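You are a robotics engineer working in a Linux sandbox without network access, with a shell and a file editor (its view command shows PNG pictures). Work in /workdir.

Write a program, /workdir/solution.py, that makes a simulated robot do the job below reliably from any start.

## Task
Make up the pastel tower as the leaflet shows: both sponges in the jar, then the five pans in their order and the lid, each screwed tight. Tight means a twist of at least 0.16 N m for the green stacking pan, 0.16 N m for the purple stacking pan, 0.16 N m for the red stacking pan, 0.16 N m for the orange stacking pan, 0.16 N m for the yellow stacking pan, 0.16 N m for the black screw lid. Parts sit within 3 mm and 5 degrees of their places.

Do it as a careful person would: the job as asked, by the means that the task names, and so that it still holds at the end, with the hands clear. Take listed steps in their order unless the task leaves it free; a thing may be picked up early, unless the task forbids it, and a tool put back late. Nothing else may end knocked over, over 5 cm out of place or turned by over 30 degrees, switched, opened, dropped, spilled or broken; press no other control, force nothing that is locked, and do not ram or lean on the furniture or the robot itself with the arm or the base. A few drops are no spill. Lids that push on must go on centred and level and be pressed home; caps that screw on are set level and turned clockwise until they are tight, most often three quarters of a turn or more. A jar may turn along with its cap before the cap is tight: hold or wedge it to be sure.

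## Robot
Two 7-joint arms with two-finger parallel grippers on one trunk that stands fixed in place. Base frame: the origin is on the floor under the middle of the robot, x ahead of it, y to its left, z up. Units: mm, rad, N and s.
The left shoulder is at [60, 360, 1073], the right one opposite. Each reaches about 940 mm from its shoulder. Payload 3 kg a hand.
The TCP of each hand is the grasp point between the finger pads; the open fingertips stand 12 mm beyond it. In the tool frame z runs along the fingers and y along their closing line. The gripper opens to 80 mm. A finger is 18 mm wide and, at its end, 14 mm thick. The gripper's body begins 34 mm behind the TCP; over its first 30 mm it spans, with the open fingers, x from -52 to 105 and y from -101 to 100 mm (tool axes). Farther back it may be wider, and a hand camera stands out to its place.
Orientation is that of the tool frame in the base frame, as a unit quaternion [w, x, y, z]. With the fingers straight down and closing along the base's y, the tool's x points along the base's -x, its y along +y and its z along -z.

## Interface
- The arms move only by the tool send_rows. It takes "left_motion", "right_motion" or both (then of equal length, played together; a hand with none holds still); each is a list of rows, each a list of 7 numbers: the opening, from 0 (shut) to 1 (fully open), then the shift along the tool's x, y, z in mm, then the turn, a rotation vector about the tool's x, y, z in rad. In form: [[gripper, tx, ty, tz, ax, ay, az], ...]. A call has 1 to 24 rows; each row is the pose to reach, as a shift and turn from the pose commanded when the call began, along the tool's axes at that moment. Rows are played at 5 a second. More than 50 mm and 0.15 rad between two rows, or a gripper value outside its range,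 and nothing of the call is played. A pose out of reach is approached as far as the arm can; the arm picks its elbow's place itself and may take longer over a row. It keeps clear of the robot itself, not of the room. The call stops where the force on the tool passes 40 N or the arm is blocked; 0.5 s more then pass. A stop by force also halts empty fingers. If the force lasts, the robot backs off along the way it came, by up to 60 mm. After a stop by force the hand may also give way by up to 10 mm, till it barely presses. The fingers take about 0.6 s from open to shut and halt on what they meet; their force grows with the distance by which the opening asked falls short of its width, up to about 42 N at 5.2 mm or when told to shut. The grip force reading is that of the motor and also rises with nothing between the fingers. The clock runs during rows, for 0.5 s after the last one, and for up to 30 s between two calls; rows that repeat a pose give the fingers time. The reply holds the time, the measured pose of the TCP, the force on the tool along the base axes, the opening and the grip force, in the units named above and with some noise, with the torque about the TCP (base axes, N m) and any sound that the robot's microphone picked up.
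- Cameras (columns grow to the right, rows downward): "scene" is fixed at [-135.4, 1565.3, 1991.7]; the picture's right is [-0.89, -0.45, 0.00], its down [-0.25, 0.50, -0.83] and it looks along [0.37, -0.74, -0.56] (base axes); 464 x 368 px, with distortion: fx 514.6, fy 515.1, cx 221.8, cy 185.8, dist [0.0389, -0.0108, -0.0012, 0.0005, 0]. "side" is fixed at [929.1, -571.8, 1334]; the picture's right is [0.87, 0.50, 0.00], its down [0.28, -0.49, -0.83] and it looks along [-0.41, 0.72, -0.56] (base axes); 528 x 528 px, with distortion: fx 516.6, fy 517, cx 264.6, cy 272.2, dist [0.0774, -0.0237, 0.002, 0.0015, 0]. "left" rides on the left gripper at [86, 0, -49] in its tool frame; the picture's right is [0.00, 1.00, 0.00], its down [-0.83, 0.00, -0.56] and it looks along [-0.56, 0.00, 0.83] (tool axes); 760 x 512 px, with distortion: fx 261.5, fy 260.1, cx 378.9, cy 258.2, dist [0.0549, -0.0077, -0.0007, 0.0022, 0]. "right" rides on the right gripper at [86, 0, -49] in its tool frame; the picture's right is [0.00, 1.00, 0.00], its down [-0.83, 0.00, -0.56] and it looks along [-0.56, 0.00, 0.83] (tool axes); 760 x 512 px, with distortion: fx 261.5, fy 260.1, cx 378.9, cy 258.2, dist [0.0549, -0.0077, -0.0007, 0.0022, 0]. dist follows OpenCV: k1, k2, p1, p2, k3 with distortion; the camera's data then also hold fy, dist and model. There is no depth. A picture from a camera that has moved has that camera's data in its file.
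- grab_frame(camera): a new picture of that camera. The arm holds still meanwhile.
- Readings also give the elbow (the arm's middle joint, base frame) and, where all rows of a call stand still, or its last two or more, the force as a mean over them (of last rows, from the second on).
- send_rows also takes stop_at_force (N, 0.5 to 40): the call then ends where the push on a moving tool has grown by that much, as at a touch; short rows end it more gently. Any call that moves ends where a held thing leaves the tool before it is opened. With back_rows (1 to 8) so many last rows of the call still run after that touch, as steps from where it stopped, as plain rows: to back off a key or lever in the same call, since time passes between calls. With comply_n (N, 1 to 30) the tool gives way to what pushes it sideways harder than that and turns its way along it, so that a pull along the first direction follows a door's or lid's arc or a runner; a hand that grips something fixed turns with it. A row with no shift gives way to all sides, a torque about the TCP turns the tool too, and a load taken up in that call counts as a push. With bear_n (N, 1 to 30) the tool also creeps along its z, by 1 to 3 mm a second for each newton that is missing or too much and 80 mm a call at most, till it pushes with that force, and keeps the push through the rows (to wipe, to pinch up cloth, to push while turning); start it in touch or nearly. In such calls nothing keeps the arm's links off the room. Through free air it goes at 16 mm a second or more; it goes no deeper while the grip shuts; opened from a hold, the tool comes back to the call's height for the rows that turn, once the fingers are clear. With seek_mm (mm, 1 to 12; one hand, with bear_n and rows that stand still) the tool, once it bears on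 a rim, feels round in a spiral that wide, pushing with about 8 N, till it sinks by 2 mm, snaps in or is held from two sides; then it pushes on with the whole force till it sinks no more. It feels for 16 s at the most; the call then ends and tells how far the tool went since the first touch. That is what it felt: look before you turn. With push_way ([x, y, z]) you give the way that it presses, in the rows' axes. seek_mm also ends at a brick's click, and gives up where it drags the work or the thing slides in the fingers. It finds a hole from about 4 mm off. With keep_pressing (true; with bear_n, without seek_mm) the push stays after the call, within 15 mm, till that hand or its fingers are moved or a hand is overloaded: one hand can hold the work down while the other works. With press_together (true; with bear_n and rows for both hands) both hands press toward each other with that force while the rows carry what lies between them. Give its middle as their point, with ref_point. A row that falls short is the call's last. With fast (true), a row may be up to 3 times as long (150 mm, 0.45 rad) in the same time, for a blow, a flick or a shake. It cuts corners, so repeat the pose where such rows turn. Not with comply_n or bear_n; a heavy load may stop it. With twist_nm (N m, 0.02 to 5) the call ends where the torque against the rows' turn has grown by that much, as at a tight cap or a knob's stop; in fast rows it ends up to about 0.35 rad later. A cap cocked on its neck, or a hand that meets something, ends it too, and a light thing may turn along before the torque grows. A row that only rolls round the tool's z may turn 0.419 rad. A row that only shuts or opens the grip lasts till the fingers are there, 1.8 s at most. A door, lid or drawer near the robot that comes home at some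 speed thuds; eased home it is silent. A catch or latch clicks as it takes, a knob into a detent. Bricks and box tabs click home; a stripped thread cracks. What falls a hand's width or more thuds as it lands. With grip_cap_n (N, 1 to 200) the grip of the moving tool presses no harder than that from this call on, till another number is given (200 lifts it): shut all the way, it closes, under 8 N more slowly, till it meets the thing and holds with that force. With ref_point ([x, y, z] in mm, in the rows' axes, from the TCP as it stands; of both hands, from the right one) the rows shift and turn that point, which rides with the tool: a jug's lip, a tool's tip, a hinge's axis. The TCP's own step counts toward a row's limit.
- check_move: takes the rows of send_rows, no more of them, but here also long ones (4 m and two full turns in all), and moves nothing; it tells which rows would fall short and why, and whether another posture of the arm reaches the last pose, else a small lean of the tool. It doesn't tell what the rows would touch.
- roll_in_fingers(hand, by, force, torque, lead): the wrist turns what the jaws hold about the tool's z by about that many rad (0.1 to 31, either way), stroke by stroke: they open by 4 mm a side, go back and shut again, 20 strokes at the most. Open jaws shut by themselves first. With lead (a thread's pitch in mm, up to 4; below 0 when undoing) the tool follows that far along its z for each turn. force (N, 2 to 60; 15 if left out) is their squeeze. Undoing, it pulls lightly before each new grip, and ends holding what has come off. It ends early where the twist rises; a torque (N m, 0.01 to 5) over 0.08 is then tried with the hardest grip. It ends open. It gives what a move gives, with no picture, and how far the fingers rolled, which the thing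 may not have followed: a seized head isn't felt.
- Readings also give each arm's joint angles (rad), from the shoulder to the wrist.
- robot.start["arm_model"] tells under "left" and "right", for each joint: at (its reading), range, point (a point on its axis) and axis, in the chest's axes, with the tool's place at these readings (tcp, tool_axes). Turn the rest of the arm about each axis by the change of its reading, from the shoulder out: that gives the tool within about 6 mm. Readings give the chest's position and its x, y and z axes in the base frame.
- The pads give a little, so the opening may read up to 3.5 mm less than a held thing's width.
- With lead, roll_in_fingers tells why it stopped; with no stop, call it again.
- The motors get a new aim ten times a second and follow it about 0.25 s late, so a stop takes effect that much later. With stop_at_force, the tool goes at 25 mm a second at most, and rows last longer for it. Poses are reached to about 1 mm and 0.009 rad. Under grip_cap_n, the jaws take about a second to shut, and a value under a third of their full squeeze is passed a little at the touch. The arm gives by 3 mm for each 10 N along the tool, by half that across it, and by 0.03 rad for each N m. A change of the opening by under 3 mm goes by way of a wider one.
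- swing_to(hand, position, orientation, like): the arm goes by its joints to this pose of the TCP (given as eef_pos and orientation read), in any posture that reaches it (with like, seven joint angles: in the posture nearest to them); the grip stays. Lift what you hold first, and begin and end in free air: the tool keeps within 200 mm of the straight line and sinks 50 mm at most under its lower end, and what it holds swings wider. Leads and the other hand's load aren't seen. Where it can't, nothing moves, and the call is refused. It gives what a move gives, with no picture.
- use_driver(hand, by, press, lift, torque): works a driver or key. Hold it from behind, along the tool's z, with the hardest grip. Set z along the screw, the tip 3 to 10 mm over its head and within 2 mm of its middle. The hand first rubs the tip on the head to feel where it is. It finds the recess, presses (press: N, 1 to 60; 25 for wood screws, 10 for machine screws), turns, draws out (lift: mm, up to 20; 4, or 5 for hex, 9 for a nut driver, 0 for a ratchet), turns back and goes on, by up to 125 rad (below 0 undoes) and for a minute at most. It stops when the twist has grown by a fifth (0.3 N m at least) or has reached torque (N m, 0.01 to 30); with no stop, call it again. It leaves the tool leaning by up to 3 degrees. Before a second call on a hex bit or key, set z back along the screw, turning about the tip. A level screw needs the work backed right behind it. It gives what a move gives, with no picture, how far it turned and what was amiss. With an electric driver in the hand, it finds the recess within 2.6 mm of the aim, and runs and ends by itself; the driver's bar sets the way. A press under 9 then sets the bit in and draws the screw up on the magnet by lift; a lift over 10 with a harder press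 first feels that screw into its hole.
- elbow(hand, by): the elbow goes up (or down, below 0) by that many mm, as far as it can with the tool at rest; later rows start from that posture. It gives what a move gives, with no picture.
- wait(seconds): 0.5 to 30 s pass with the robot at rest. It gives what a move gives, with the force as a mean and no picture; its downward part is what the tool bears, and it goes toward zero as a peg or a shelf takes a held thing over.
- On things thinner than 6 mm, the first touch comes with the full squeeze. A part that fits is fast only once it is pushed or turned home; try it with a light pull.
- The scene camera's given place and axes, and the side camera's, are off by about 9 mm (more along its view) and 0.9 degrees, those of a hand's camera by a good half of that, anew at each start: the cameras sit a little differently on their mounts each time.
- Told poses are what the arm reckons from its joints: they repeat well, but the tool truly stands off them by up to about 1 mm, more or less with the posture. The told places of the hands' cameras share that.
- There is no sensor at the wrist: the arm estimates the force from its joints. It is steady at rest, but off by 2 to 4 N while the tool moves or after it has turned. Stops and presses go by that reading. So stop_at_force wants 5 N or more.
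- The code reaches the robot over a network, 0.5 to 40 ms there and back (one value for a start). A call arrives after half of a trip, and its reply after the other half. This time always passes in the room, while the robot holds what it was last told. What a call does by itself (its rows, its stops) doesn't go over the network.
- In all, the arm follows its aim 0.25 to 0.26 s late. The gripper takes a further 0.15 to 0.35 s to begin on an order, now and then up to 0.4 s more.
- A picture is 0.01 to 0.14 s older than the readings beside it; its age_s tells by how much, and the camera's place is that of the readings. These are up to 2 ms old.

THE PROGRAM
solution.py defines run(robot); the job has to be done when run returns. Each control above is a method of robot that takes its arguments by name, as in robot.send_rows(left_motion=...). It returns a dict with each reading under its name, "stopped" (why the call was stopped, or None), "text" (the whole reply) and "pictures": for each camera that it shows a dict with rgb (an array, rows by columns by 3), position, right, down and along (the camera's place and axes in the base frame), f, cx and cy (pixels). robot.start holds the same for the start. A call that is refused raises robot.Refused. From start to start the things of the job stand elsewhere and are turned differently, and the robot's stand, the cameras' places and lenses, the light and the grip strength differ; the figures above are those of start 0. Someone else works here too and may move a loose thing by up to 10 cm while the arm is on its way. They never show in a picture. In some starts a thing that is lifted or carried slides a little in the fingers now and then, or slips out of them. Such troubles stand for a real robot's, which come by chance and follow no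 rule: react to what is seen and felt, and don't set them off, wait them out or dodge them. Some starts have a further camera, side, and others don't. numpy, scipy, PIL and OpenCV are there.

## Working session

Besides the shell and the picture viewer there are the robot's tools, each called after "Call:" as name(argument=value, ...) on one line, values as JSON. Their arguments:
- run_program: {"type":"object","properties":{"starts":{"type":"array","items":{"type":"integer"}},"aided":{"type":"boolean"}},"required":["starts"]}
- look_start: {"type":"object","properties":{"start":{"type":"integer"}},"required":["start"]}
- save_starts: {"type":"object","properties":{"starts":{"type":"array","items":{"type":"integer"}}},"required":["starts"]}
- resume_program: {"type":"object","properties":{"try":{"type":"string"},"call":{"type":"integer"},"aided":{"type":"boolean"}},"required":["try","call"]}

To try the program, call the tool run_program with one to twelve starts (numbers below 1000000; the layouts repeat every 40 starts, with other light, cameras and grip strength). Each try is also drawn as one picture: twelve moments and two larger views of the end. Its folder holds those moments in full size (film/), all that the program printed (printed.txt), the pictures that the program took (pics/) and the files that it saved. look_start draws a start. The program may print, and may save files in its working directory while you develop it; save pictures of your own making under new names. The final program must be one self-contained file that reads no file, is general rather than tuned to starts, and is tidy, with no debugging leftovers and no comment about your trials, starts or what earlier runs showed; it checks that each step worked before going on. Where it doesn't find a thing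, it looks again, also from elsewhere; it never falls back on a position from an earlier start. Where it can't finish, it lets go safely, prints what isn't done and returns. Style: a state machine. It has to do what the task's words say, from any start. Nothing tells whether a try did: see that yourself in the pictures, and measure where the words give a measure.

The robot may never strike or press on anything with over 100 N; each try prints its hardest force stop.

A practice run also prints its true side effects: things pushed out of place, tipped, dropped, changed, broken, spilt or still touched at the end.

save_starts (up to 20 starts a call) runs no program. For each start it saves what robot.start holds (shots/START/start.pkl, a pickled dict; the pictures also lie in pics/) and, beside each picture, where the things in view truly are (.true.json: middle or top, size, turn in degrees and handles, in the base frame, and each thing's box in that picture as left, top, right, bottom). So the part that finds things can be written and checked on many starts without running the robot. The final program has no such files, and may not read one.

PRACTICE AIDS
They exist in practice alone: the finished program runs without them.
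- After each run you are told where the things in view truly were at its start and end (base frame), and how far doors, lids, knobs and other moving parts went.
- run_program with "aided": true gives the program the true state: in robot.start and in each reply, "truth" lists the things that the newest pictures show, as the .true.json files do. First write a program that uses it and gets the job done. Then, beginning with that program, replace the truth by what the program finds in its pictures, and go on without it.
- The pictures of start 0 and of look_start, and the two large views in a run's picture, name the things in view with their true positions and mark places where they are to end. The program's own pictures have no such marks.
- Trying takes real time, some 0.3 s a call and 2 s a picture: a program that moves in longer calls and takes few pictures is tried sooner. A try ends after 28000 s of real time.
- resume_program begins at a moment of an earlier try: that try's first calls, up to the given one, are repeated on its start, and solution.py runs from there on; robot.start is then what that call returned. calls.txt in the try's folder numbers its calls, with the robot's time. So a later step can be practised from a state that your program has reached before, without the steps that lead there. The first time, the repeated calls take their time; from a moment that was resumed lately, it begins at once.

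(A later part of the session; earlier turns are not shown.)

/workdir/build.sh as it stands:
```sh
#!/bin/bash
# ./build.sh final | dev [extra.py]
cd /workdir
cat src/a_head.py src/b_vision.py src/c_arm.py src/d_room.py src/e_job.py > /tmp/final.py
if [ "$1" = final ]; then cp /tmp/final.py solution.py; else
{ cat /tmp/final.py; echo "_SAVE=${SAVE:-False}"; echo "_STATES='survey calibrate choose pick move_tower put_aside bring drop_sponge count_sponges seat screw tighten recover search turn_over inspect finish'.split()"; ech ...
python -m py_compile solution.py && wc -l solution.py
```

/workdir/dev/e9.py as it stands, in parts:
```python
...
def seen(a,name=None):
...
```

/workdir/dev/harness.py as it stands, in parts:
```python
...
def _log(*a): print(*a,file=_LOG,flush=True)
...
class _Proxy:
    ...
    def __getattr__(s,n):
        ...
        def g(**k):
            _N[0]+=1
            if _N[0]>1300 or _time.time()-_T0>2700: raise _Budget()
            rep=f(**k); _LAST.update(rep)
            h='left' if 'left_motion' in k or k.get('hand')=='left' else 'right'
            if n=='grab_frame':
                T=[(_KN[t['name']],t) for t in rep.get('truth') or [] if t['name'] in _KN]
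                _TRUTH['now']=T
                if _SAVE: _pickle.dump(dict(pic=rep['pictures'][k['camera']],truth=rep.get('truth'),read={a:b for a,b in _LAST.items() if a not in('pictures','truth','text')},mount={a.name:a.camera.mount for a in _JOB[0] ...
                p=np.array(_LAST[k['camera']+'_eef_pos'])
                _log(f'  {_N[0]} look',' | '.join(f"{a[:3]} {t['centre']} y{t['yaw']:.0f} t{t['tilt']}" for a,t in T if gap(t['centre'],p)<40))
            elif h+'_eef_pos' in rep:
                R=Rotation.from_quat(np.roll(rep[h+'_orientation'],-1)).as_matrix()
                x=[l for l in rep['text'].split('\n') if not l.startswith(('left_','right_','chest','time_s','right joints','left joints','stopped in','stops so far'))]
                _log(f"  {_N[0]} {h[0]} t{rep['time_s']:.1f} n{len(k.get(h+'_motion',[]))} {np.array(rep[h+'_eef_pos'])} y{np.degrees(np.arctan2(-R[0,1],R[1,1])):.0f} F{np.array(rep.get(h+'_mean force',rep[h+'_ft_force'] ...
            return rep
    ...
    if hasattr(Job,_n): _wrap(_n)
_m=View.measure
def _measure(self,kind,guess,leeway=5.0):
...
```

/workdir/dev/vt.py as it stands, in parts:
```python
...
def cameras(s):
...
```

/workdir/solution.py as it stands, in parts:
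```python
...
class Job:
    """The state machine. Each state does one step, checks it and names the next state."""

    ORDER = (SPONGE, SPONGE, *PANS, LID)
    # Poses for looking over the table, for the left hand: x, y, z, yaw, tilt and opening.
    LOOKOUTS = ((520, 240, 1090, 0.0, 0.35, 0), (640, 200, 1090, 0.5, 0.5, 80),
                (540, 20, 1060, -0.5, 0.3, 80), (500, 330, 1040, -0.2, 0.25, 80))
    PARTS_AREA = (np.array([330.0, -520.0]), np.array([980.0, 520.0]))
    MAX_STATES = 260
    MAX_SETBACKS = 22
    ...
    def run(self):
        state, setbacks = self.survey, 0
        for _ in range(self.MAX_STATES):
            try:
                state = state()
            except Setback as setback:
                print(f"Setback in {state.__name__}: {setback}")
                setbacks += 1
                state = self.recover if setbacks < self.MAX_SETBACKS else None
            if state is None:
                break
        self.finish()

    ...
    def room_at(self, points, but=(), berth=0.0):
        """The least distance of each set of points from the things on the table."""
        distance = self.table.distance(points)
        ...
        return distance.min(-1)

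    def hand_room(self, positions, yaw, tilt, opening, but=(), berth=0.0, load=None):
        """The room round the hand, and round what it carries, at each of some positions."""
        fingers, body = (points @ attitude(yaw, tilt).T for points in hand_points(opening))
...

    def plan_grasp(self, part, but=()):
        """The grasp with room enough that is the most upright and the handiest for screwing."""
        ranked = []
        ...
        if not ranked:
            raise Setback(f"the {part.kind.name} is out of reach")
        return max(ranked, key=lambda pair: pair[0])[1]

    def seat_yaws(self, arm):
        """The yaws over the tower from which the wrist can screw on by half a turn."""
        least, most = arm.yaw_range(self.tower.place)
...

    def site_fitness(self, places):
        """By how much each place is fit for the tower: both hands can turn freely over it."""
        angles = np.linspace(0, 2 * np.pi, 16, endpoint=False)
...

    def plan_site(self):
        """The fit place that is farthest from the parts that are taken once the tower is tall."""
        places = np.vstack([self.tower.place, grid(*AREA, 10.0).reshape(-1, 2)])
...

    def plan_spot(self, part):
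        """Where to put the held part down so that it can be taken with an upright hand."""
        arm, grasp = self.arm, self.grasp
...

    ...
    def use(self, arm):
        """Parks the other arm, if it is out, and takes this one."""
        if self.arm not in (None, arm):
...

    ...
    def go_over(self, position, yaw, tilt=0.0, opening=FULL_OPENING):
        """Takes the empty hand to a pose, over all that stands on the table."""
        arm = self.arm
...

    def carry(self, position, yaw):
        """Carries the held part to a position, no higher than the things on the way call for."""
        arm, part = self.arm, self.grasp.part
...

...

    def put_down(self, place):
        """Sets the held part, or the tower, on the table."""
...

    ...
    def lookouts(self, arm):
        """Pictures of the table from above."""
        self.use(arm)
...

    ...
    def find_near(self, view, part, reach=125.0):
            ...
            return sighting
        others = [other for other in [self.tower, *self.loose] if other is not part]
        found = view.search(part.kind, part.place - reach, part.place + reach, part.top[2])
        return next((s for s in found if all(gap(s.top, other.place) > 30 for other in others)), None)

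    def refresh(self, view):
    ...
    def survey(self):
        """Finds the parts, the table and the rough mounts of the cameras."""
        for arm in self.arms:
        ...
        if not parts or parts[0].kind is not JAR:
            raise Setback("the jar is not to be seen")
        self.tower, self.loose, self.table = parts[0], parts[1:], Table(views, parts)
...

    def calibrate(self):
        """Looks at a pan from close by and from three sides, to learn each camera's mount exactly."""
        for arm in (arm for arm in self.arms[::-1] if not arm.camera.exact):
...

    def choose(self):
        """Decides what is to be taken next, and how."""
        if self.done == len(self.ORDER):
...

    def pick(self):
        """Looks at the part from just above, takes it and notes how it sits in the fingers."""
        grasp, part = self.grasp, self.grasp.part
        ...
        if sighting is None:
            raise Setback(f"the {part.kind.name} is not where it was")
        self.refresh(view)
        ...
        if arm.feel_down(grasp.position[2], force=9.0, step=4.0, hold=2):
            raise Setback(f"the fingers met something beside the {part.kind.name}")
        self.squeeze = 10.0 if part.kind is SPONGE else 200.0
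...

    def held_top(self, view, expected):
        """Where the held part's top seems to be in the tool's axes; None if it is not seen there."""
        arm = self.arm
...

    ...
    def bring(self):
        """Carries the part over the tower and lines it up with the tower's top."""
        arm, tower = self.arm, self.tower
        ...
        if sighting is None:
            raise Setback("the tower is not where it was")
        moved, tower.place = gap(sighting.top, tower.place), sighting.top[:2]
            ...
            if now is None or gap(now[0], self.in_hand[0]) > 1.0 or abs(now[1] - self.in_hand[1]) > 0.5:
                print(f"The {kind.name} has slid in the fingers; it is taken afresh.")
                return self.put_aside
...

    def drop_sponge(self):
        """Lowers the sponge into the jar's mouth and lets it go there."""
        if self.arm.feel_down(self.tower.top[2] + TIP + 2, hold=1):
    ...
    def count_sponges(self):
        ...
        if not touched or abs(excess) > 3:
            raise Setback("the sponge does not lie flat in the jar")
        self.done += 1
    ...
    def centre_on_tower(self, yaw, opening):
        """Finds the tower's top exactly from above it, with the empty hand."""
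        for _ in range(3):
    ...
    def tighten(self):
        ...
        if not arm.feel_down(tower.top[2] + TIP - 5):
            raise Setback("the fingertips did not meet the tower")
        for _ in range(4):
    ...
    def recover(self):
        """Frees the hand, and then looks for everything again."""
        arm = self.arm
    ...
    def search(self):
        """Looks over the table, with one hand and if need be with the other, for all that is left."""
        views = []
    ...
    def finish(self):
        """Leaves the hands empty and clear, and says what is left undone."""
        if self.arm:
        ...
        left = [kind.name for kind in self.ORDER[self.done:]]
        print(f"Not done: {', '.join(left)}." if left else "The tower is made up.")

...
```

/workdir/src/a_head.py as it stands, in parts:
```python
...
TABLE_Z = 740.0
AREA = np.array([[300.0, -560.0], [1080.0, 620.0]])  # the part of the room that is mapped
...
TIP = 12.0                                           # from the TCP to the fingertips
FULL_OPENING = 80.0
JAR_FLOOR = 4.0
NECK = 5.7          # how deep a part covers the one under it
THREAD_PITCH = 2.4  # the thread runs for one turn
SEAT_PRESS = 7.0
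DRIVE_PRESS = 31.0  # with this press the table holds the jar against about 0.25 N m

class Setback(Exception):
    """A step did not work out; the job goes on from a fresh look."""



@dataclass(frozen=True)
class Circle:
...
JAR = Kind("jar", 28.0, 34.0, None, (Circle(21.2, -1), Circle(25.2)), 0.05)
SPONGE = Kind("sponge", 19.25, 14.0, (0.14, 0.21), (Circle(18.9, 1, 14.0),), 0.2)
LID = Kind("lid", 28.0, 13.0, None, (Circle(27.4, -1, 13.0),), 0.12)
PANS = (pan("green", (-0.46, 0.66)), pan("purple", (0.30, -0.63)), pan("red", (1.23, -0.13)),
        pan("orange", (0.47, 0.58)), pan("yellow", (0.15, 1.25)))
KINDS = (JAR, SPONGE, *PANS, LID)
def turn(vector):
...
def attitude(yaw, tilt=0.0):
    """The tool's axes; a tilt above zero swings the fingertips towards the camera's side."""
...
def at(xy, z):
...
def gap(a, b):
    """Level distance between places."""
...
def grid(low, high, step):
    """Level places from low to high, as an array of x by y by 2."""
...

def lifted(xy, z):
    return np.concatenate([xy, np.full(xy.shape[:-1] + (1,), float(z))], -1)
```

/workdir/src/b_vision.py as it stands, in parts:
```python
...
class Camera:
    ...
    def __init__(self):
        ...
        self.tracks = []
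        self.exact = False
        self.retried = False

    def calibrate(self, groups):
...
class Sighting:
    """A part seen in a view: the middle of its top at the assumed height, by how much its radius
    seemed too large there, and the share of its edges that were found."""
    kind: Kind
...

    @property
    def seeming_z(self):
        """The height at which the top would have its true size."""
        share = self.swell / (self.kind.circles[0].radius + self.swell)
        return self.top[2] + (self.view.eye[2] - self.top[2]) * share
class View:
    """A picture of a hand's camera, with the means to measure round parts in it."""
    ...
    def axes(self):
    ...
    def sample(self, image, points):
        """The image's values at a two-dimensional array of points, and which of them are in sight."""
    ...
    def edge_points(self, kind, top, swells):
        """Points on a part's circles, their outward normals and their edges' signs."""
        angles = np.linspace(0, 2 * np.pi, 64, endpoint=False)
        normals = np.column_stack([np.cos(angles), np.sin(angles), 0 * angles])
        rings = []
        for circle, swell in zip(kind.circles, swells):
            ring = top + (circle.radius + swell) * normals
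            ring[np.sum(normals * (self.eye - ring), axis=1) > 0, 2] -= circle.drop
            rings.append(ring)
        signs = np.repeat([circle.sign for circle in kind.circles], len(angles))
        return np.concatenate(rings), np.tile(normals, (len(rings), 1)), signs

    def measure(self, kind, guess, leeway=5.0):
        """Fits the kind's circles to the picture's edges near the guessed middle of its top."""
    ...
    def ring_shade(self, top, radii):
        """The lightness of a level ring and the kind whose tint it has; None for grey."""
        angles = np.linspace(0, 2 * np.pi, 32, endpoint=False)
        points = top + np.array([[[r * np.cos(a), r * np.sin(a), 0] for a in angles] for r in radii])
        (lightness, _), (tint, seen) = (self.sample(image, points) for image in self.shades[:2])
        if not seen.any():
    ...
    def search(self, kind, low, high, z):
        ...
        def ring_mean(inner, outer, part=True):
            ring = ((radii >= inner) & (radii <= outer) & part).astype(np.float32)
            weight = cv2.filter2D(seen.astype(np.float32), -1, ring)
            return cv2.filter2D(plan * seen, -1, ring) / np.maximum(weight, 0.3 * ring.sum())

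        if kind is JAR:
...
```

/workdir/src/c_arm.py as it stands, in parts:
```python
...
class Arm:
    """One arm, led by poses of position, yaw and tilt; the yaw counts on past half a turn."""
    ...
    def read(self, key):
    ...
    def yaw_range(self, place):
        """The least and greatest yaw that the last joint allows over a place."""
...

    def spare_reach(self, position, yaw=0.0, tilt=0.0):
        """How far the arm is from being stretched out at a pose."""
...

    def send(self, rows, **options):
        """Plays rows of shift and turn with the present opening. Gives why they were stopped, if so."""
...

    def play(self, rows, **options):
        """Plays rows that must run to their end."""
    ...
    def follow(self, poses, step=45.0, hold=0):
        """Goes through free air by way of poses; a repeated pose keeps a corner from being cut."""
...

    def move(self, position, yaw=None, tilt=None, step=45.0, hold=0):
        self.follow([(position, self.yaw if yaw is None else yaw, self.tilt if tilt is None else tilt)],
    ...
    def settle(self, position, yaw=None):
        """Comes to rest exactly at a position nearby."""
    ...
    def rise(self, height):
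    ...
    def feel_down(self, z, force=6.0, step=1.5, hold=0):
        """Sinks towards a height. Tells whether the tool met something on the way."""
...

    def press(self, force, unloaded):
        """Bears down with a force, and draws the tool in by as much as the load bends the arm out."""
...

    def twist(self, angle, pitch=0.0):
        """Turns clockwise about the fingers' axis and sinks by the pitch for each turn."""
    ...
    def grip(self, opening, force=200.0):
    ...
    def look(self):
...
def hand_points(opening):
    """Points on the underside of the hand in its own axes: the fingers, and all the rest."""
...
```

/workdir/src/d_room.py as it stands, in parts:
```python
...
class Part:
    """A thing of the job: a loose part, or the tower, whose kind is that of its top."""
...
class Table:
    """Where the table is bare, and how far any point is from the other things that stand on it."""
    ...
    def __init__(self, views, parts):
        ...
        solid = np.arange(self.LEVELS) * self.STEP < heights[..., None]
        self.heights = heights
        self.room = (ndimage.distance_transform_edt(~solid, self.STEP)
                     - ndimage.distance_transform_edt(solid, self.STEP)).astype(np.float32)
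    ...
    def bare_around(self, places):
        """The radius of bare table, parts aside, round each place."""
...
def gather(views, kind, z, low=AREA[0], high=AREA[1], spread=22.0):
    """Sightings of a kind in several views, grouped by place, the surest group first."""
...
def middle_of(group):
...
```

View /workdir/v/a.png

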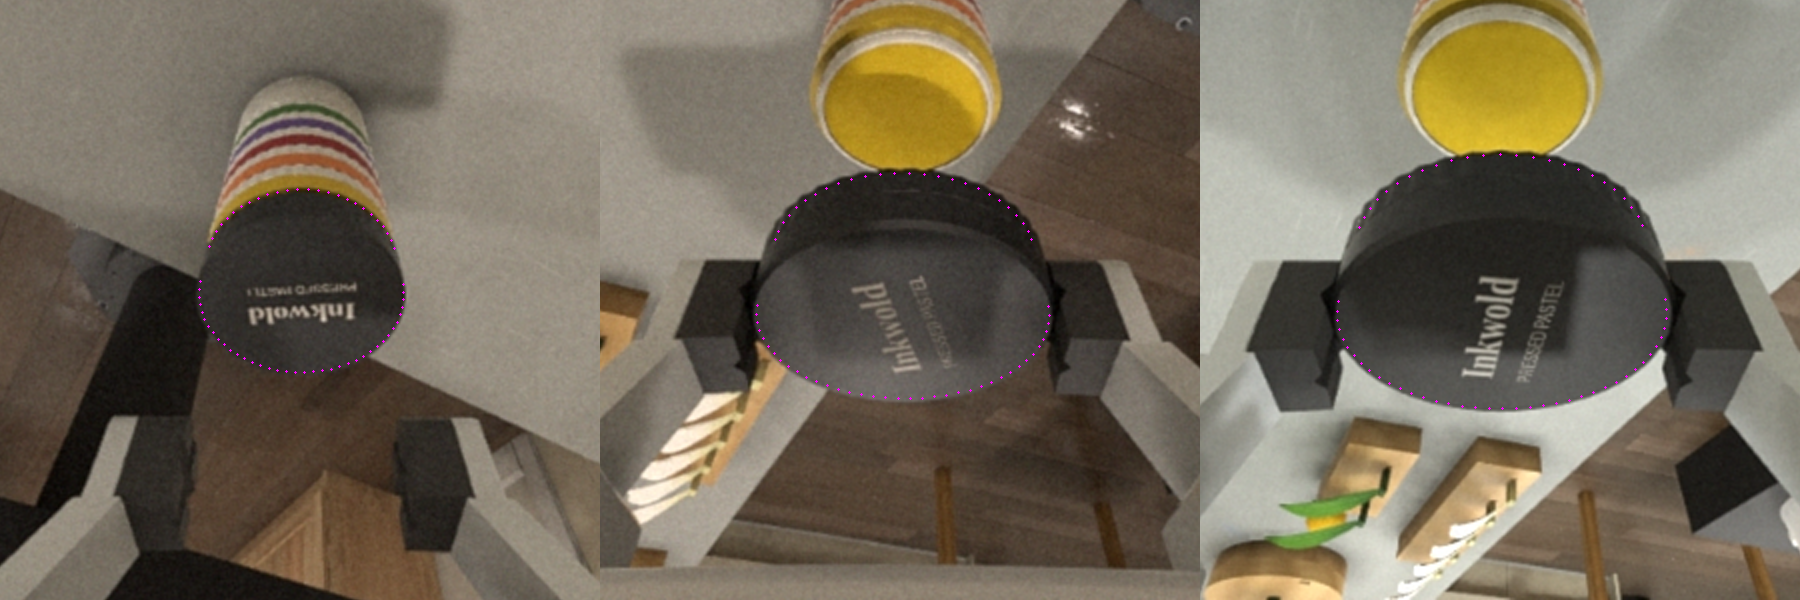

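```bash
cd /workdir && cp -r src src_v1 && python - <<'E'
import re
def sub(path, old, new, count=1):
    s=open(path).read()
    assert old in s, (path, old[:60])
    open(path,'w').write(s.replace(old,new,count))
a='src/a_head.py'; b='src/b_vision.py'; c='src/c_arm.py'; d='src/d_room.py'
sub(a,'SEAT_PRESS = 7.0\nDRIVE_PRESS = 31.0  # with this press the table holds the jar against about 0.25 N m','SEAT_PRESS = 10.0\nDRIVE_PRESS = 32.0  # with this press the table holds the jar against about 0.25 N m')
sub(a,'fresh look."""\n\n\n\n','fresh look."""\n\n\n')
sub(b,'''        self.exact = False
        self.retried = False
''','''        self.exact = False
''')
sub(b,'''    """A part seen in a view: the middle of its top at the assumed height, by how much its radius
    seemed too large there, and the share of its edges that were found."""''','''    """A part seen in a view: the middle of its top at the assumed height, by how much its radius
    seemed too large there, and the share of its edges that were found."""''')
s=open(b).read()
s=re.sub(r'\n    @property\n    def seeming_z.*?\* share\n','',s,flags=re.S); open(b,'w').write(s)
sub(d,'        self.heights = heights\n','')
s=open(c).read()
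i=s.index('    def send(self'); j=s.index('    def play(self')
s=s[:i]+'''    def call(self, control, **arguments):
        """Calls a control that moves the arm. Gives why it was stopped, if so."""
        try:
            self.reading = control(**arguments)
        except self.robot.Refused as refusal:
            raise Setback(f"a move was refused: {refusal}") from refusal
        if "out of reach" in self.reading["text"] and not self.reading["stopped"]:
            raise Setback(f"the {self.name} hand fell short of its pose")
        return self.reading["stopped"]

    def send(self, rows, **options):
        """Plays rows of shift and turn with the present opening."""
        motion = [[self.opening / FULL_OPENING, *map(float, row)] for row in rows]
        return self.call(self.robot.send_rows, **{f"{self.name}_motion": motion}, **options)

'''+s[j:]
i=s.index('    def move(self')
s=s[:i]+'''    def swing(self, position, yaw=0.0, tilt=0.0):
        """Goes by the joints to a pose in free air, and arrives with the elbow up and the wrist unwound."""
        bearing = self.bearing(position)
        posture = [-self.side * bearing, 0.4, 0.0, 1.8, 0.0, 0.9, self.side * (yaw - bearing)]
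        orientation = np.roll(Rotation.from_matrix(attitude(yaw, tilt)).as_quat(), 1)
        stopped = self.call(self.robot.swing_to, hand=self.name, position=position.tolist(),
                            orientation=orientation.tolist(), like=np.array(posture).tolist())
        self.tilt = tilt
        if stopped:
            raise Setback(stopped)

'''+s[i:]
i=s.index('    def press(self'); j=s.index('    def twist(self')
s=s[:i]+'''    def sink(self, depth, shares):
        """Rows that bear down, and draw the tool in by as much as the load bends the arm out."""
        inward = (self.shoulder - self.position)[:2] / gap(self.shoulder, self.position)
        way = self.axes.T @ (depth * at(0.2 * inward, -1))
        self.play([[*way * share, 0, 0, 0] for share in shares])

    def press(self, force, unloaded):
        """Bears down with a force."""
        for _ in range(5):
            missing = force - (self.push - unloaded)
            if abs(missing) < 1.5:
                break
            self.sink(np.clip(0.4 * missing, -4.0, 9.0), (0.4, 0.8, 1, 1, 1, 1, 1))

'''+s[j:]
s=s.replace('''    def spare_reach(self, position, yaw=0.0, tilt=0.0):''','''    def forearm(self, position, yaw, tilt):
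        """Points along the middle of the forearm, from the wrist back, with the arm stretched out."""
        fingers = attitude(yaw, tilt)[:, 2]
        flange = position - 207.0 * fingers
        back = self.shoulder - flange - ((self.shoulder - flange) @ fingers) * fingers
        wrist = flange + 88.0 * back / np.linalg.norm(back)
        return np.linspace(wrist, wrist + 0.4 * (self.shoulder - wrist), 8)

    def spare_reach(self, position, yaw=0.0, tilt=0.0):''')
open(c,'w').write(s)
E
cat > src/e_job.py <<'E'
# ---------------------------------------------------------------- the job

@dataclass
class Grasp:
    """A way to take a part, and the room that the arm has there."""
    arm: Arm
    part: Part
    yaw: float
    tilt: float
    room: float = 0.0

    @property
    def opening(self):
        return 2 * self.part.kind.radius + 14

    @property
    def height(self):
        """Of the TCP over the part's foot; the lowest corner of the fingertips is a little above that."""
        spare = 3.0 if self.tilt else {SPONGE: 7.0, JAR: 10.0}.get(self.part.kind, 3.0)
        return spare + TIP * np.cos(self.tilt) + 9 * abs(np.sin(self.tilt))

    @property
    def position(self):
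        return at(self.part.place, self.part.foot_z + self.height)


@dataclass
class Load:
    """A part in the hand: the TCP's height over its foot, and its top in the tool's axes."""
    part: Part
    height: float
    top: np.ndarray = None


class Job:
    """The state machine. Each state does one step, checks it and names the next state."""

    ORDER = (SPONGE, SPONGE, *PANS, LID)
    # Poses for looking over the table, for the left hand: x, y, z, yaw, tilt and opening.
    LOOKOUTS = ((520, 240, 1090, 0.0, 0.35, 0), (640, 200, 1090, 0.5, 0.5, 80),
                (540, 20, 1060, -0.5, 0.3, 80), (500, 330, 1040, -0.2, 0.25, 80))
    PARTS_AREA = (np.array([330.0, -520.0]), np.array([980.0, 520.0]))
    SWING_Z = TABLE_Z + 190
    MAX_STATES = 260
    MAX_SETBACKS = 16

    def __init__(self, robot):
        self.arms = [Arm(robot, name) for name in ("left", "right")]
        self.arm = None         # the arm at work; the other one is parked
        self.table = None
        self.stack = []         # the jar and the parts on it
        self.loose = []
        self.done = 0           # how many parts of ORDER are in place, and tight if they screw on
        self.tower_sited = False
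        self.grasp = None
        self.load = None
        self.setbacks = 0
        self.misses = 0         # failed tries to seat the part in the hand

    def run(self):
        state = self.survey
        for _ in range(self.MAX_STATES):
            try:
                state = state()
            except Setback as setback:
                print(f"Setback in {state.__name__}: {setback}")
                self.setbacks += 1
                state = self.recover if self.setbacks < self.MAX_SETBACKS else None
            if state is None:
                break
        self.finish()

    @property
    def tower(self):
        return self.stack[-1]

    @property
    def top_is_loose(self):
        return len(self.stack) > max(self.done - 1, 1)

    @property
    def still_wanted(self):
        return self.ORDER[self.done + self.top_is_loose:]

    # -------- planning

    def room_at(self, points, but=(), berth=0.0):
        """The least distance of each set of points from the things on the table."""
        distance = self.table.distance(points)
        for part in (part for part in [self.tower, *self.loose] if part not in but):
            distance = np.minimum(distance, part.distance(points, berth * (part is self.tower)))
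        return distance.min(-1)

    def hand_room(self, positions, yaw, tilt, opening, but=(), berth=0.0, load=None):
        """The room round the hand, and round what it carries, at each of some positions."""
        fingers, body = (points @ attitude(yaw, tilt).T for points in hand_points(opening))
        points = np.concatenate([fingers, body] if load is None else [fingers, body, load])
        positions = np.asarray(positions)
        return np.minimum(self.room_at(positions[..., None, :] + points, but, berth),
                          positions[..., 2] + body[:, 2].min() - TABLE_Z)

    def grasp_room(self, grasp, but=()):
        pose, but = (grasp.position, grasp.yaw, grasp.tilt), (grasp.part, *but)
        return min(self.hand_room(*pose, grasp.opening, but), self.room_at(grasp.arm.forearm(*pose), but) - 65)

    def plan_grasp(self, part, but=()):
        """The grasp with room enough that is the most upright and the handiest for screwing."""
        ranked = []
        for arm in (arm for arm in self.arms if arm.side * part.place[1] > -220):
            handy = max(self.seat_yaws(arm)[0], 0.0) if part.kind in (*PANS, LID) else 0.0
            for yaw in np.arange(*arm.yaw_range(part.place), 0.15):
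                for tilt in (0.0, -0.2, 0.2, 0.4, 0.52, 0.62):
                    grasp = Grasp(arm, part, yaw, tilt)
                    spare = arm.spare_reach(grasp.position, yaw, tilt)
                    if spare > 5:
                        grasp.room = self.grasp_room(grasp, but)
                        ranked.append((min(grasp.room, 14) + 0.1 * min(spare, 30) - 0.6 * abs(yaw - handy)
                                       - (13 + 10 * abs(tilt) if tilt else 0)
                                       + 0.01 * min(arm.side * part.place[1], 0), grasp))
        if not ranked:
            raise Setback(f"the {part.kind.name} is out of reach")
        return max(ranked, key=lambda pair: pair[0])[1]

    def seat_yaws(self, arm):
        """The yaws over the tower from which the wrist can screw on by half a turn."""
        least, most = arm.yaw_range(self.tower.place)
        return least + 3.2, most

    def site_fitness(self, places):
        """By how much each place is fit for the tower: both hands can turn freely over it."""
        foot = lifted(places, TABLE_Z)[..., None, :]
        return np.min([self.table.distance(foot + lifted(115 * ring(16), 78)).min(-1),
                       self.table.bare_around(places) - 50,
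                       *[arm.spare_reach(lifted(places, TABLE_Z + 45)) - 15 for arm in self.arms],
                       *[0.3 * (gap(places, arm.shoulder) - 500) for arm in self.arms],
                       190 - np.abs(places[..., 1]),
                       *[gap(places, part.place) - part.kind.radius - 40 for part in self.loose]], 0)

    def plan_site(self):
        """The fit place that is farthest from the parts that are taken once the tower is tall."""
        places = np.vstack([self.tower.place, grid(*AREA, 10.0).reshape(-1, 2)])
        late = [gap(places, part.place) for part in self.loose if part.kind is not SPONGE]
        apart = np.min([np.full(len(places), 150.0), *late], 0)
        fitness = self.site_fitness(places)
        merit = apart + 5 * np.minimum(fitness - 8, 0) + np.minimum(fitness, 25)
        merit += 0.1 * np.minimum(self.table.bare_around(places), 130) - 0.03 * gap(places, places[0])
        merit[0] += 12
        return places[np.argmax(merit)]

    def plan_spot(self):
        """Where to put the held part down so that it can be taken with an upright hand."""
        arm, part = self.arm, self.load.part
        places = grid(*AREA, 15.0).reshape(-1, 2)
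        places = places[(self.table.bare_around(places) > 50) & (arm.side * places[:, 1] > -120)
                        & (arm.spare_reach(lifted(places, TABLE_Z + 15)) > 25)]
        positions = lifted(places, TABLE_Z + self.load.height)
        room = self.hand_room(positions, arm.yaw, arm.tilt, arm.width + 14, (part,))
        apart = np.min([gap(places, other.place) - (60 if other is self.tower else 0)
                        for other in [self.tower, *self.loose] if other is not part], 0)
        merit = 3 * np.minimum(room, 12) + np.minimum(apart, 95) - 0.05 * gap(places, arm.position)
        merit += 0.5 * np.minimum(self.table.bare_around(places), 90)
        merit -= 100 * (arm.spare_reach(positions, arm.yaw, arm.tilt) < 10)
        return places[np.argmax(merit)]

    # -------- moving about

    def use(self, arm):
        """Parks the other arm, if it is out, and takes this one."""
        if self.arm not in (None, arm):
            self.park(self.arm)
        self.arm = arm

    def swing(self, arm, position, yaw=0.0, tilt=0.0):
        """Rises to where a swing is clear of all that stands on the table, and swings."""
        if arm.position[2] < self.SWING_Z - 3:
            arm.move(at(arm.position, self.SWING_Z))
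        arm.swing(at(position, max(position[2], self.SWING_Z)), yaw, tilt)

    def park(self, arm):
        self.swing(arm, np.array([400.0, 450.0 * arm.side, 1030.0]))

    def go_over(self, position, yaw, tilt=0.0, opening=FULL_OPENING):
        """Takes the empty hand to a pose, over all that stands on the table."""
        arm, way = self.arm, []
        if abs(yaw - arm.yaw) > 1.7 or arm.position[2] > self.SWING_Z + 50:
            self.swing(arm, position, yaw, tilt)
        elif gap(arm.position, position) > 12 or abs(yaw - arm.yaw) + abs(tilt - arm.tilt) > 0.2:
            high = max(self.tower.top[2] + 32, TABLE_Z + 95) + 25 * max(abs(tilt), abs(arm.tilt))
            if arm.position[2] < high - 3:
                arm.move(at(arm.position, high))
            way = [(at(position, high), yaw, tilt)] * 2 if position[2] < high else []
        arm.opening = opening
        arm.follow([*way, (position, yaw, tilt)], hold=2)

    def carry(self, position, yaw):
        """Carries the held part to a position, no higher than the things on the way call for."""
        arm, load = self.arm, self.load
        start, start_yaw = arm.position, arm.yaw
        underside = lifted(load.part.kind.radius * ring(12), -load.height)
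        heights = np.arange(max(start[2], TABLE_Z + load.height + 25), TABLE_Z + 260, 6.0)
        shares = np.linspace(0, 1, 2 + int(max(gap(start, position) / 20, abs(yaw - start_yaw) / 0.2)))
        way = [(start + share * (position - start), start_yaw + share * (yaw - start_yaw))
               for share in shares]
        needed = []
        for place, turned in way:
            room = self.hand_room([at(place, z) for z in heights], turned, arm.tilt, arm.width,
                                  (load.part,), 15.0, underside)
            needed.append(heights[np.argmax(room >= min(9.0, room.max() - 1))])
        cruise = np.maximum.accumulate(np.append(needed[1:], needed[-1]).clip(needed[0]))
        poses = [(at(place, z), turned, arm.tilt) for (place, turned), z in zip(way, cruise)]
        last = poses[-1:] * int(position[2] < cruise[-1]) + [(position, yaw, arm.tilt)]
        arm.follow(poses[:1] * 2 + poses[1:] + last, step=30.0, hold=2)
        self.check_hold()

    def check_hold(self):
        kind = self.load.part.kind
        if abs(self.arm.width - 2 * kind.radius + 1) > 5:
            raise Setback(f"the {kind.name} is not in the hand")

    def let_go(self):
        self.load = None
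        self.arm.grip(min(self.arm.width + 12, FULL_OPENING))
        self.arm.rise(45)

    # -------- looking about

    def lookouts(self, arm):
        """Pictures of the table from above."""
        self.use(arm)
        views = []
        for x, y, z, yaw, tilt, opening in self.LOOKOUTS:
            pose = np.array([x, arm.side * y, z], float), arm.side * yaw, tilt
            if not views:
                self.swing(arm, *pose)
            arm.opening = opening
            arm.move(*pose, hold=3)
            views.append(arm.look())
        return views

    def groups_of(self, views, kind, spread=22.0):
        """The sightings of each part of a kind that stands on the table."""
        count = 1 if kind is JAR else self.still_wanted.count(kind)
        groups = gather(views, kind, TABLE_Z + kind.height, *self.PARTS_AREA, spread) if count else []
        if self.table:
            groups = [group for group in groups if self.table.bare_around(middle_of(group)[None])[0] > 4
                      and gap(middle_of(group), self.tower.place) > 35]
        return groups[:count]

    def locate(self, view, part):
        """Corrects a part's place from a near view, also if it has been moved. Tells if it was seen."""
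        sighting = view.measure(part.kind, part.top, 7.0)
        if sighting.support < (0.4 if part.kind is LID else 0.65):
            others = [other for other in [self.tower, *self.loose] if other is not part
                      and other.kind in (part.kind, JAR) and other.kind is not SPONGE or other.kind is part.kind
                      and other is not part]
            found = view.search(part.kind, part.place - 125, part.place + 125, part.top[2])
            sighting = next((s for s in found if all(gap(s.top, other.place) > 25 for other in others)), None)
        if sighting:
            part.place = sighting.top[:2]
        return sighting is not None

    def locate_neighbours(self, view, but):
        for part in self.loose:
            if part is not but and gap(part.place, self.arm.position) < 200:
                self.locate(view, part)

    def held_top(self, view, expected):
        """Where the held part's top seems to be in the tool's axes; None if it is not seen there."""
        arm = self.arm
        sighting = view.measure(self.load.part.kind, arm.position + arm.axes @ expected, 4.0)
        return arm.axes.T @ (sighting.top - arm.position) if sighting.support > 0.35 else None

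    def centre_on_tower(self, yaw, opening):
        """Finds the tower's top exactly from above it, with the empty hand."""
        for _ in range(3):
            before = self.tower.place
            self.go_over(self.tower.top + [0, 0, 56], yaw, opening=opening)
            if not self.locate(self.arm.look(), self.tower):
                break
            if gap(self.tower.place, before) < 12:
                return
        raise Setback("the tower is not where it was")

    # -------- states

    def survey(self):
        """Finds the parts, the table and the rough mounts of the cameras."""
        self.park(self.arms[1])
        self.arm, views = None, []
        for arm in self.arms:
            own = self.lookouts(arm)
            samples = [view.sample(view.rgb, lifted(grid([560, -220], [800, 220], 8.0), TABLE_Z))
                       for view in own]
            arm.camera.table_colour = np.median(np.vstack([rgb[seen] for rgb, seen in samples]), 0)
            arm.camera.calibrate([group for kind in KINDS for group in self.groups_of(own, kind, 40.0)])
            views += own
        parts = [Part(kind, middle_of(group)) for kind in KINDS for group in self.groups_of(views, kind)]
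        if not parts or parts[0].kind is not JAR:
            raise Setback("the jar is not to be seen")
        self.stack, self.loose, self.table = parts[:1], parts[1:], Table(views, parts)
        return self.calibrate

    def calibrate(self):
        """Looks at a pan from close by and from three sides, to learn each camera's mount exactly."""
        for arm in (arm for arm in self.arms[::-1] if not arm.camera.exact):
            self.use(arm)
            target = max([part for part in self.loose if part.kind in PANS] or [self.tower],
                         key=lambda part: min(self.table.bare_around(part.place[None])[0], 130)
                         + 2 * min(arm.spare_reach(part.top) - 30, 0)
                         + min(arm.side * part.place[1] + 60, 0))
            beyond_reach = max(15 - arm.spare_reach(target.top), 0)
            place = target.place + np.sign(arm.shoulder[:2] - target.place) * beyond_reach
            views = []
            for swing, height in ((-1.5, 62), (0.0, 100), (1.5, 62)):
                self.go_over(at(place, target.top[2] + height), arm.bearing(place) + swing)
                views.append(arm.look())
            groups = []
            for part in [self.tower, *self.loose]:
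                near = [view for view in views if np.linalg.norm(part.top - view.eye) < 330]
                found = gather(near, part.kind, part.top[2], part.place - 110, part.place + 110, 15.0)
                groups += [[s for s in group if s.support > 0.85] for group in found[:1]]
            if not any(len(group) == 3 for group in groups) and self.setbacks < 3:
                raise Setback("no part was seen from all three sides")
            arm.camera.calibrate(groups)
            arm.camera.exact = True
            for group in (group for group in groups if group and group[0].kind is target.kind):
                self.locate(group[-1].view, target)
        return self.choose

    def choose(self):
        """Decides what is to be taken next, and how."""
        if self.top_is_loose:
            return self.tighten
        if not self.still_wanted:
            return None
        wanted = self.still_wanted[0]
        perched = [part for part in self.loose if part.foot_z > TABLE_Z]
        far = [part for part in self.loose if not self.done
               and max(arm.spare_reach(at(part.place, TABLE_Z + 15)) for arm in self.arms) < 5]
        if perched or far:
            self.grasp = self.plan_grasp((perched + far)[0])
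            return self.pick
        if not self.tower_sited or self.site_fitness(self.tower.place[None])[0] < -12:
            self.tower_sited = gap(self.plan_site(), self.tower.place) < 1
            if not self.tower_sited:
                self.grasp = self.plan_grasp(self.tower)
                return self.pick
        grasps = [self.plan_grasp(part) for part in self.loose if part.kind is wanted]
        if not grasps and wanted is SPONGE:
            return self.count_sponges
        if not grasps:
            raise Setback(f"the {wanted.name} is not to be seen")
        self.grasp = max(grasps, key=lambda grasp: grasp.room - 10 * abs(grasp.tilt))
        hemmed_in = self.grasp.room < min(4, self.plan_grasp(self.grasp.part, (self.tower,)).room - 1)
        if hemmed_in and gap(self.plan_site(), self.tower.place) > 1:
            self.grasp = self.plan_grasp(self.tower)
        return self.pick

    def pick(self):
        """Looks at the part from just above, takes it and notes how it sits in the fingers."""
        grasp, part = self.grasp, self.grasp.part
        self.use(grasp.arm)
        arm, planned_place = self.arm, part.place
        self.go_over(grasp.position + [0, 0, 48], grasp.yaw, grasp.tilt)
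        view = arm.look()
        if not self.locate(view, part):
            raise Setback(f"the {part.kind.name} is not where it was")
        self.locate_neighbours(view, part)
        if gap(part.place, planned_place) > 7 or self.grasp_room(grasp) < min(grasp.room - 4, 4):
            return self.choose
        arm.opening = grasp.opening
        arm.settle(at(part.place, part.top[2] + TIP + 8), grasp.yaw)
        if arm.feel_down(grasp.position[2], force=10.0, step=4.0, hold=2):
            raise Setback(f"the fingers met something beside the {part.kind.name}")
        self.load = Load(part, arm.position[2] - (TABLE_Z if part is self.tower else part.foot_z))
        self.misses = 0
        arm.grip(0.0, 10.0 if part.kind is SPONGE else 200.0)
        self.check_hold()
        if part is self.tower or grasp.tilt or part.foot_z > TABLE_Z:
            return self.put_down
        self.load.top = self.held_top(arm.look(), arm.axes.T @ (part.top - arm.position) * [1, 0, 1])
        return self.put_down if self.load.top is None else self.bring

    def put_down(self):
        """Sets the held part, or the tower, on a free place of the table."""
        arm, part = self.arm, self.load.part
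        z = TABLE_Z + self.load.height
        for _ in range(3):
            place = self.plan_site() if part is self.tower else self.plan_spot()
            self.carry(at(place, z + 25), np.clip(arm.yaw, *arm.yaw_range(place)))
            room = self.hand_room(at(place, z), arm.yaw, arm.tilt, arm.width + 12, (part,))
            self.locate_neighbours(arm.look(), part)
            if self.hand_room(at(place, z), arm.yaw, arm.tilt, arm.width + 12, (part,)) > min(room - 4, 3):
                break
        arm.feel_down(z - 3)
        part.place = arm.position[:2]
        if part is self.tower:
            self.tower_sited = True
        else:
            part.foot_z = TABLE_Z
        self.let_go()
        return self.choose

    def bring(self):
        """Carries the part over the tower and lines it up with the tower's top."""
        arm, tower, load = self.arm, self.tower, self.load
        kind, before = load.part.kind, tower.place
        yaw = np.clip(arm.yaw, *(arm.yaw_range(tower.place) if kind is SPONGE else self.seat_yaws(arm)))
        self.carry(at(tower.place, tower.top[2] + load.height + 52), yaw)
        view = arm.look()
        if not self.locate(view, tower):
            raise Setback("the tower is not where it was")
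        top = self.held_top(view, load.top)
        if top is None or gap(top, load.top) > (2.2 if kind is SPONGE else 1.6):
            print(f"The {kind.name} has slid in the fingers; it is taken afresh.")
            return self.put_down
        if gap(tower.place, before) > 8:
            return self.bring if self.site_fitness(tower.place[None])[0] >= -12 else self.put_down
        aside = 1.5 * ring(3)[self.misses % 3] * (self.misses > 1)
        arm.settle(at(tower.place + aside, tower.top[2] + load.height + 4) - load.top[0] * arm.axes[:, 0], yaw)
        return self.drop_sponge if kind is SPONGE else self.seat

    def drop_sponge(self):
        """Lowers the sponge into the jar's mouth and lets it go there."""
        if self.arm.feel_down(self.tower.top[2] + TIP + 2, force=7.0, hold=1):
            return self.try_again()
        self.loose.remove(self.load.part)
        self.let_go()
        return self.count_sponges

    def try_again(self):
        self.misses += 1
        self.arm.rise(15)
        return self.bring if self.misses < 5 else self.put_down

    def count_sponges(self):
        """Feels with shut fingers how high the jar is filled, and pats a sponge down that lies askew."""
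        arm = self.arm
        self.centre_on_tower(np.clip(arm.yaw, *arm.yaw_range(self.tower.place)), 0.0)
        for aside, force in [((0, 0), 6.0), *((3.5 * way, 14.0) for way in ring(4))]:
            arm.settle(self.tower.top + at(aside, TIP + 10))
            touched = arm.feel_down(TABLE_Z + JAR_FLOOR + SPONGE.height + TIP - 5, force)
            fill = touched * (arm.position[2] - TIP - TABLE_Z - JAR_FLOOR) / SPONGE.height
            flat = abs(fill - round(fill)) < 0.22 and fill < 2.5
            arm.move(at(arm.position, self.tower.top[2] + TIP + 10), step=20.0)
            if flat:
                break
        arm.rise(30)
        if not flat or round(fill) <= self.done:
            raise Setback("the sponge does not lie flat in the jar")
        self.done = round(fill)
        return self.choose

    def seat(self):
        """Sets the part on the neck, checks by its height that it does not ride on the rim,
        and runs it down its thread as far as the wrist turns."""
        arm, part = self.arm, self.load.part
        expected = self.tower.top[2] - NECK + THREAD_PITCH + self.load.height
        unloaded = arm.push
        if not arm.feel_down(expected - 4) or abs(arm.position[2] - expected) > 2.0:
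            return self.try_again()
        self.loose.remove(part)
        self.stack.append(Part(part.kind, self.tower.place, self.tower.top[2] - NECK))
        self.load = None
        arm.press(SEAT_PRESS, unloaded)
        arm.twist(arm.yaw - arm.yaw_range(self.tower.place)[0], THREAD_PITCH)
        arm.sink(-0.3 * SEAT_PRESS, (0.5, 1))
        self.let_go()
        return self.tighten

    def drive(self):
        """Presses on the tower's top with the fingertips and turns it by a full stroke of the wrist.

        Gives the top's heights on the way, over the height that it has when all is screwed home.
        """
        arm, tower = self.arm, self.tower
        least, most = arm.yaw_range(tower.place)
        self.centre_on_tower(most - 0.05, 40.0)
        arm.settle(tower.top + [0, 0, TIP + 9])
        unloaded = arm.push
        if not arm.feel_down(tower.top[2] + TIP - 5):
            raise Setback("the fingertips did not meet the tower")
        heights = []
        for _ in range(4):
            arm.press(DRIVE_PRESS, unloaded)
            heights.append(arm.position[2])
            arm.twist((most - least - 0.1) / 4)
        heights.append(arm.position[2])
        arm.sink(-0.5 * DRIVE_PRESS, (0.3, 0.6, 0.9, 1, 1))
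        arm.rise(25)
        return np.array(heights) - TIP - tower.top[2]

    def tighten(self):
        """Turns the top on until it sinks no more and the whole tower turns along.

        The press makes the table hold the jar, so the twist that then passes through each joint
        is the table's holding torque. A loose joint anywhere shows as sinking; under the lid the
        tower has to stand a whole stroke without any.
        """
        for _ in range(4):
            heights = self.drive()
            still = heights[2] - heights[4] < 0.5 and (self.tower.kind is not LID or np.ptp(heights) < 0.9)
            if still:
                break
        if heights[4] > 2.0:
            part = self.stack.pop()
            self.tower.place, part.foot_z = part.place, part.foot_z + heights[4]
            self.loose.append(part)
            raise Setback(f"the {part.kind.name} has not caught its thread")
        if not still:
            raise Setback(f"the {self.tower.kind.name} is not tight yet")
        self.centre_on_tower(self.arm.yaw, 40.0)
        self.done += 1
        return self.choose

    def recover(self):
        """Frees the hand, and then looks for everything again."""
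        arm = self.arm
        if self.table is None:
            return self.survey
        if arm.opening == 0 and arm.width > 25 and not self.load:
            self.let_go()
        arm.rise(10)
        if self.load and arm.width > 25:
            self.put_down()
        self.load = None
        return self.search

    def search(self):
        """Looks over the table, with one hand and if need be with the other, for all that is left."""
        views = []
        for arm in sorted(self.arms, key=lambda arm: arm is not self.arm):
            views += self.lookouts(arm)
            towers = gather(views, self.tower.kind, self.tower.top[2], *self.PARTS_AREA)
            if towers:
                self.tower.place = middle_of(towers[0])
            perched = self.perched_part(views)
            self.loose = perched + [Part(kind, middle_of(group)) for kind in KINDS[1:]
                                    if kind not in [part.kind for part in perched]
                                    for group in self.groups_of(views, kind)]
            if (towers or perched) and len(self.loose) == len(self.still_wanted):
                break
        return self.calibrate

    def perched_part(self, views):
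        """The next pan or the lid, in a list, if it has fallen on the tower."""
        kind, tower = (*self.still_wanted, None)[0], self.tower
        if kind in (None, SPONGE):
            return []
        foot_z = tower.top[2] - 1
        groups = gather(views, kind, foot_z + kind.height, tower.place - 28, tower.place + 28, 10.0)
        return [Part(kind, middle_of(group), foot_z) for group in groups[:1] if len(group) > 1]

    def finish(self):
        """Leaves the hands empty and clear, and says what is left undone."""
        for step in (self.recover, lambda: self.park(self.arm)) if self.arm else ():
            try:
                step()
            except Setback as setback:
                print(f"The hand could not be withdrawn: {setback}")
        left = [kind.name for kind in self.ORDER[self.done:]]
        print(f"Not done: {', '.join(left)}." if left else "The tower is made up.")


def run(robot):
    Job(robot).run()
E
python - <<'E'
def sub(path, old, new):
    s=open(path).read(); assert old in s, old[:50]; open(path,'w').write(s.replace(old,new,1))
sub('/workdir/src/e_job.py','''            others = [other for other in [self.tower, *self.loose] if other is not part
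                      and other.kind in (part.kind, JAR) and other.kind is not SPONGE or other.kind is part.kind
                      and other is not part]
''','''            others = [other for other in [self.tower, *self.loose] if other is not part]
''')
sub('/workdir/src/a_head.py','def lifted(xy, z):','''def ring(count):
    """Level unit vectors, evenly spread."""
    angles = np.linspace(0, 2 * np.pi, count, endpoint=False)
    return np.column_stack([np.cos(angles), np.sin(angles)])


def lifted(xy, z):''')
b='/workdir/src/b_vision.py'
sub(b,'''        angles = np.linspace(0, 2 * np.pi, 64, endpoint=False)
        normals = np.column_stack([np.cos(angles), np.sin(angles), 0 * angles])
        rings = []
        for circle, swell in zip(kind.circles, swells):
            ring = top + (circle.radius + swell) * normals
            ring[np.sum(normals * (self.eye - ring), axis=1) > 0, 2] -= circle.drop
            rings.append(ring)
        signs = np.repeat([circle.sign for circle in kind.circles], len(angles))
        return np.concatenate(rings), np.tile(normals, (len(rings), 1)), signs
''','''        normals, edges = lifted(ring(64), 0), []
        for circle, swell in zip(kind.circles, swells):
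            edge = top + (circle.radius + swell) * normals
            edge[np.sum(normals * (self.eye - edge), axis=1) > 0, 2] -= circle.drop
            edges.append(edge)
        signs = np.repeat([circle.sign for circle in kind.circles], len(normals))
        return np.concatenate(edges), np.tile(normals, (len(edges), 1)), signs
''')
sub(b,'''        angles = np.linspace(0, 2 * np.pi, 32, endpoint=False)
        points = top + np.array([[[r * np.cos(a), r * np.sin(a), 0] for a in angles] for r in radii])
''','''        points = top + lifted(np.multiply.outer(radii, ring(32)), 0)
''')
sub(b,'''            ring = ((radii >= inner) & (radii <= outer) & part).astype(np.float32)
            weight = cv2.filter2D(seen.astype(np.float32), -1, ring)
            return cv2.filter2D(plan * seen, -1, ring) / np.maximum(weight, 0.3 * ring.sum())
''','''            band = ((radii >= inner) & (radii <= outer) & part).astype(np.float32)
            weight = cv2.filter2D(seen.astype(np.float32), -1, band)
            return cv2.filter2D(plan * seen, -1, band) / np.maximum(weight, 0.3 * band.sum())
''')
h='/workdir/dev/harness.py'
sub(h,'''g{rep[h+'_grasp_force']}",''','''g{rep[h+'_grasp_force']} q{np.array(rep[h+'_joint angles'])[[0,1,2,6]]}",''')
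sub(h,"(rep['stopped'] or '')[:130]","(rep['stopped'] or '').replace('the force on the tool changed by as much as was asked','touch').split(';')[0][:130]")
sub(h,"'stops so far'","'stops so far','hardest press'")
sub(h,'''_m=View.measure''','''_d=Job.drive
def _drive(self):
    h=_d(self); _log('     heights',np.round(h,2).tolist()); return h
Job.drive=_drive
_p=print
def print(*a): _log('PRINT',*a); _p(*[str(x)[:90] for x in a])
_m=View.measure''')
sub('/workdir/build.sh','move_tower put_aside','put_down')
E
SAVE=True ./build.sh dev; python -m pyflakes solution.py 2>/dev/null | head
```

```text
1204 solution.py
```

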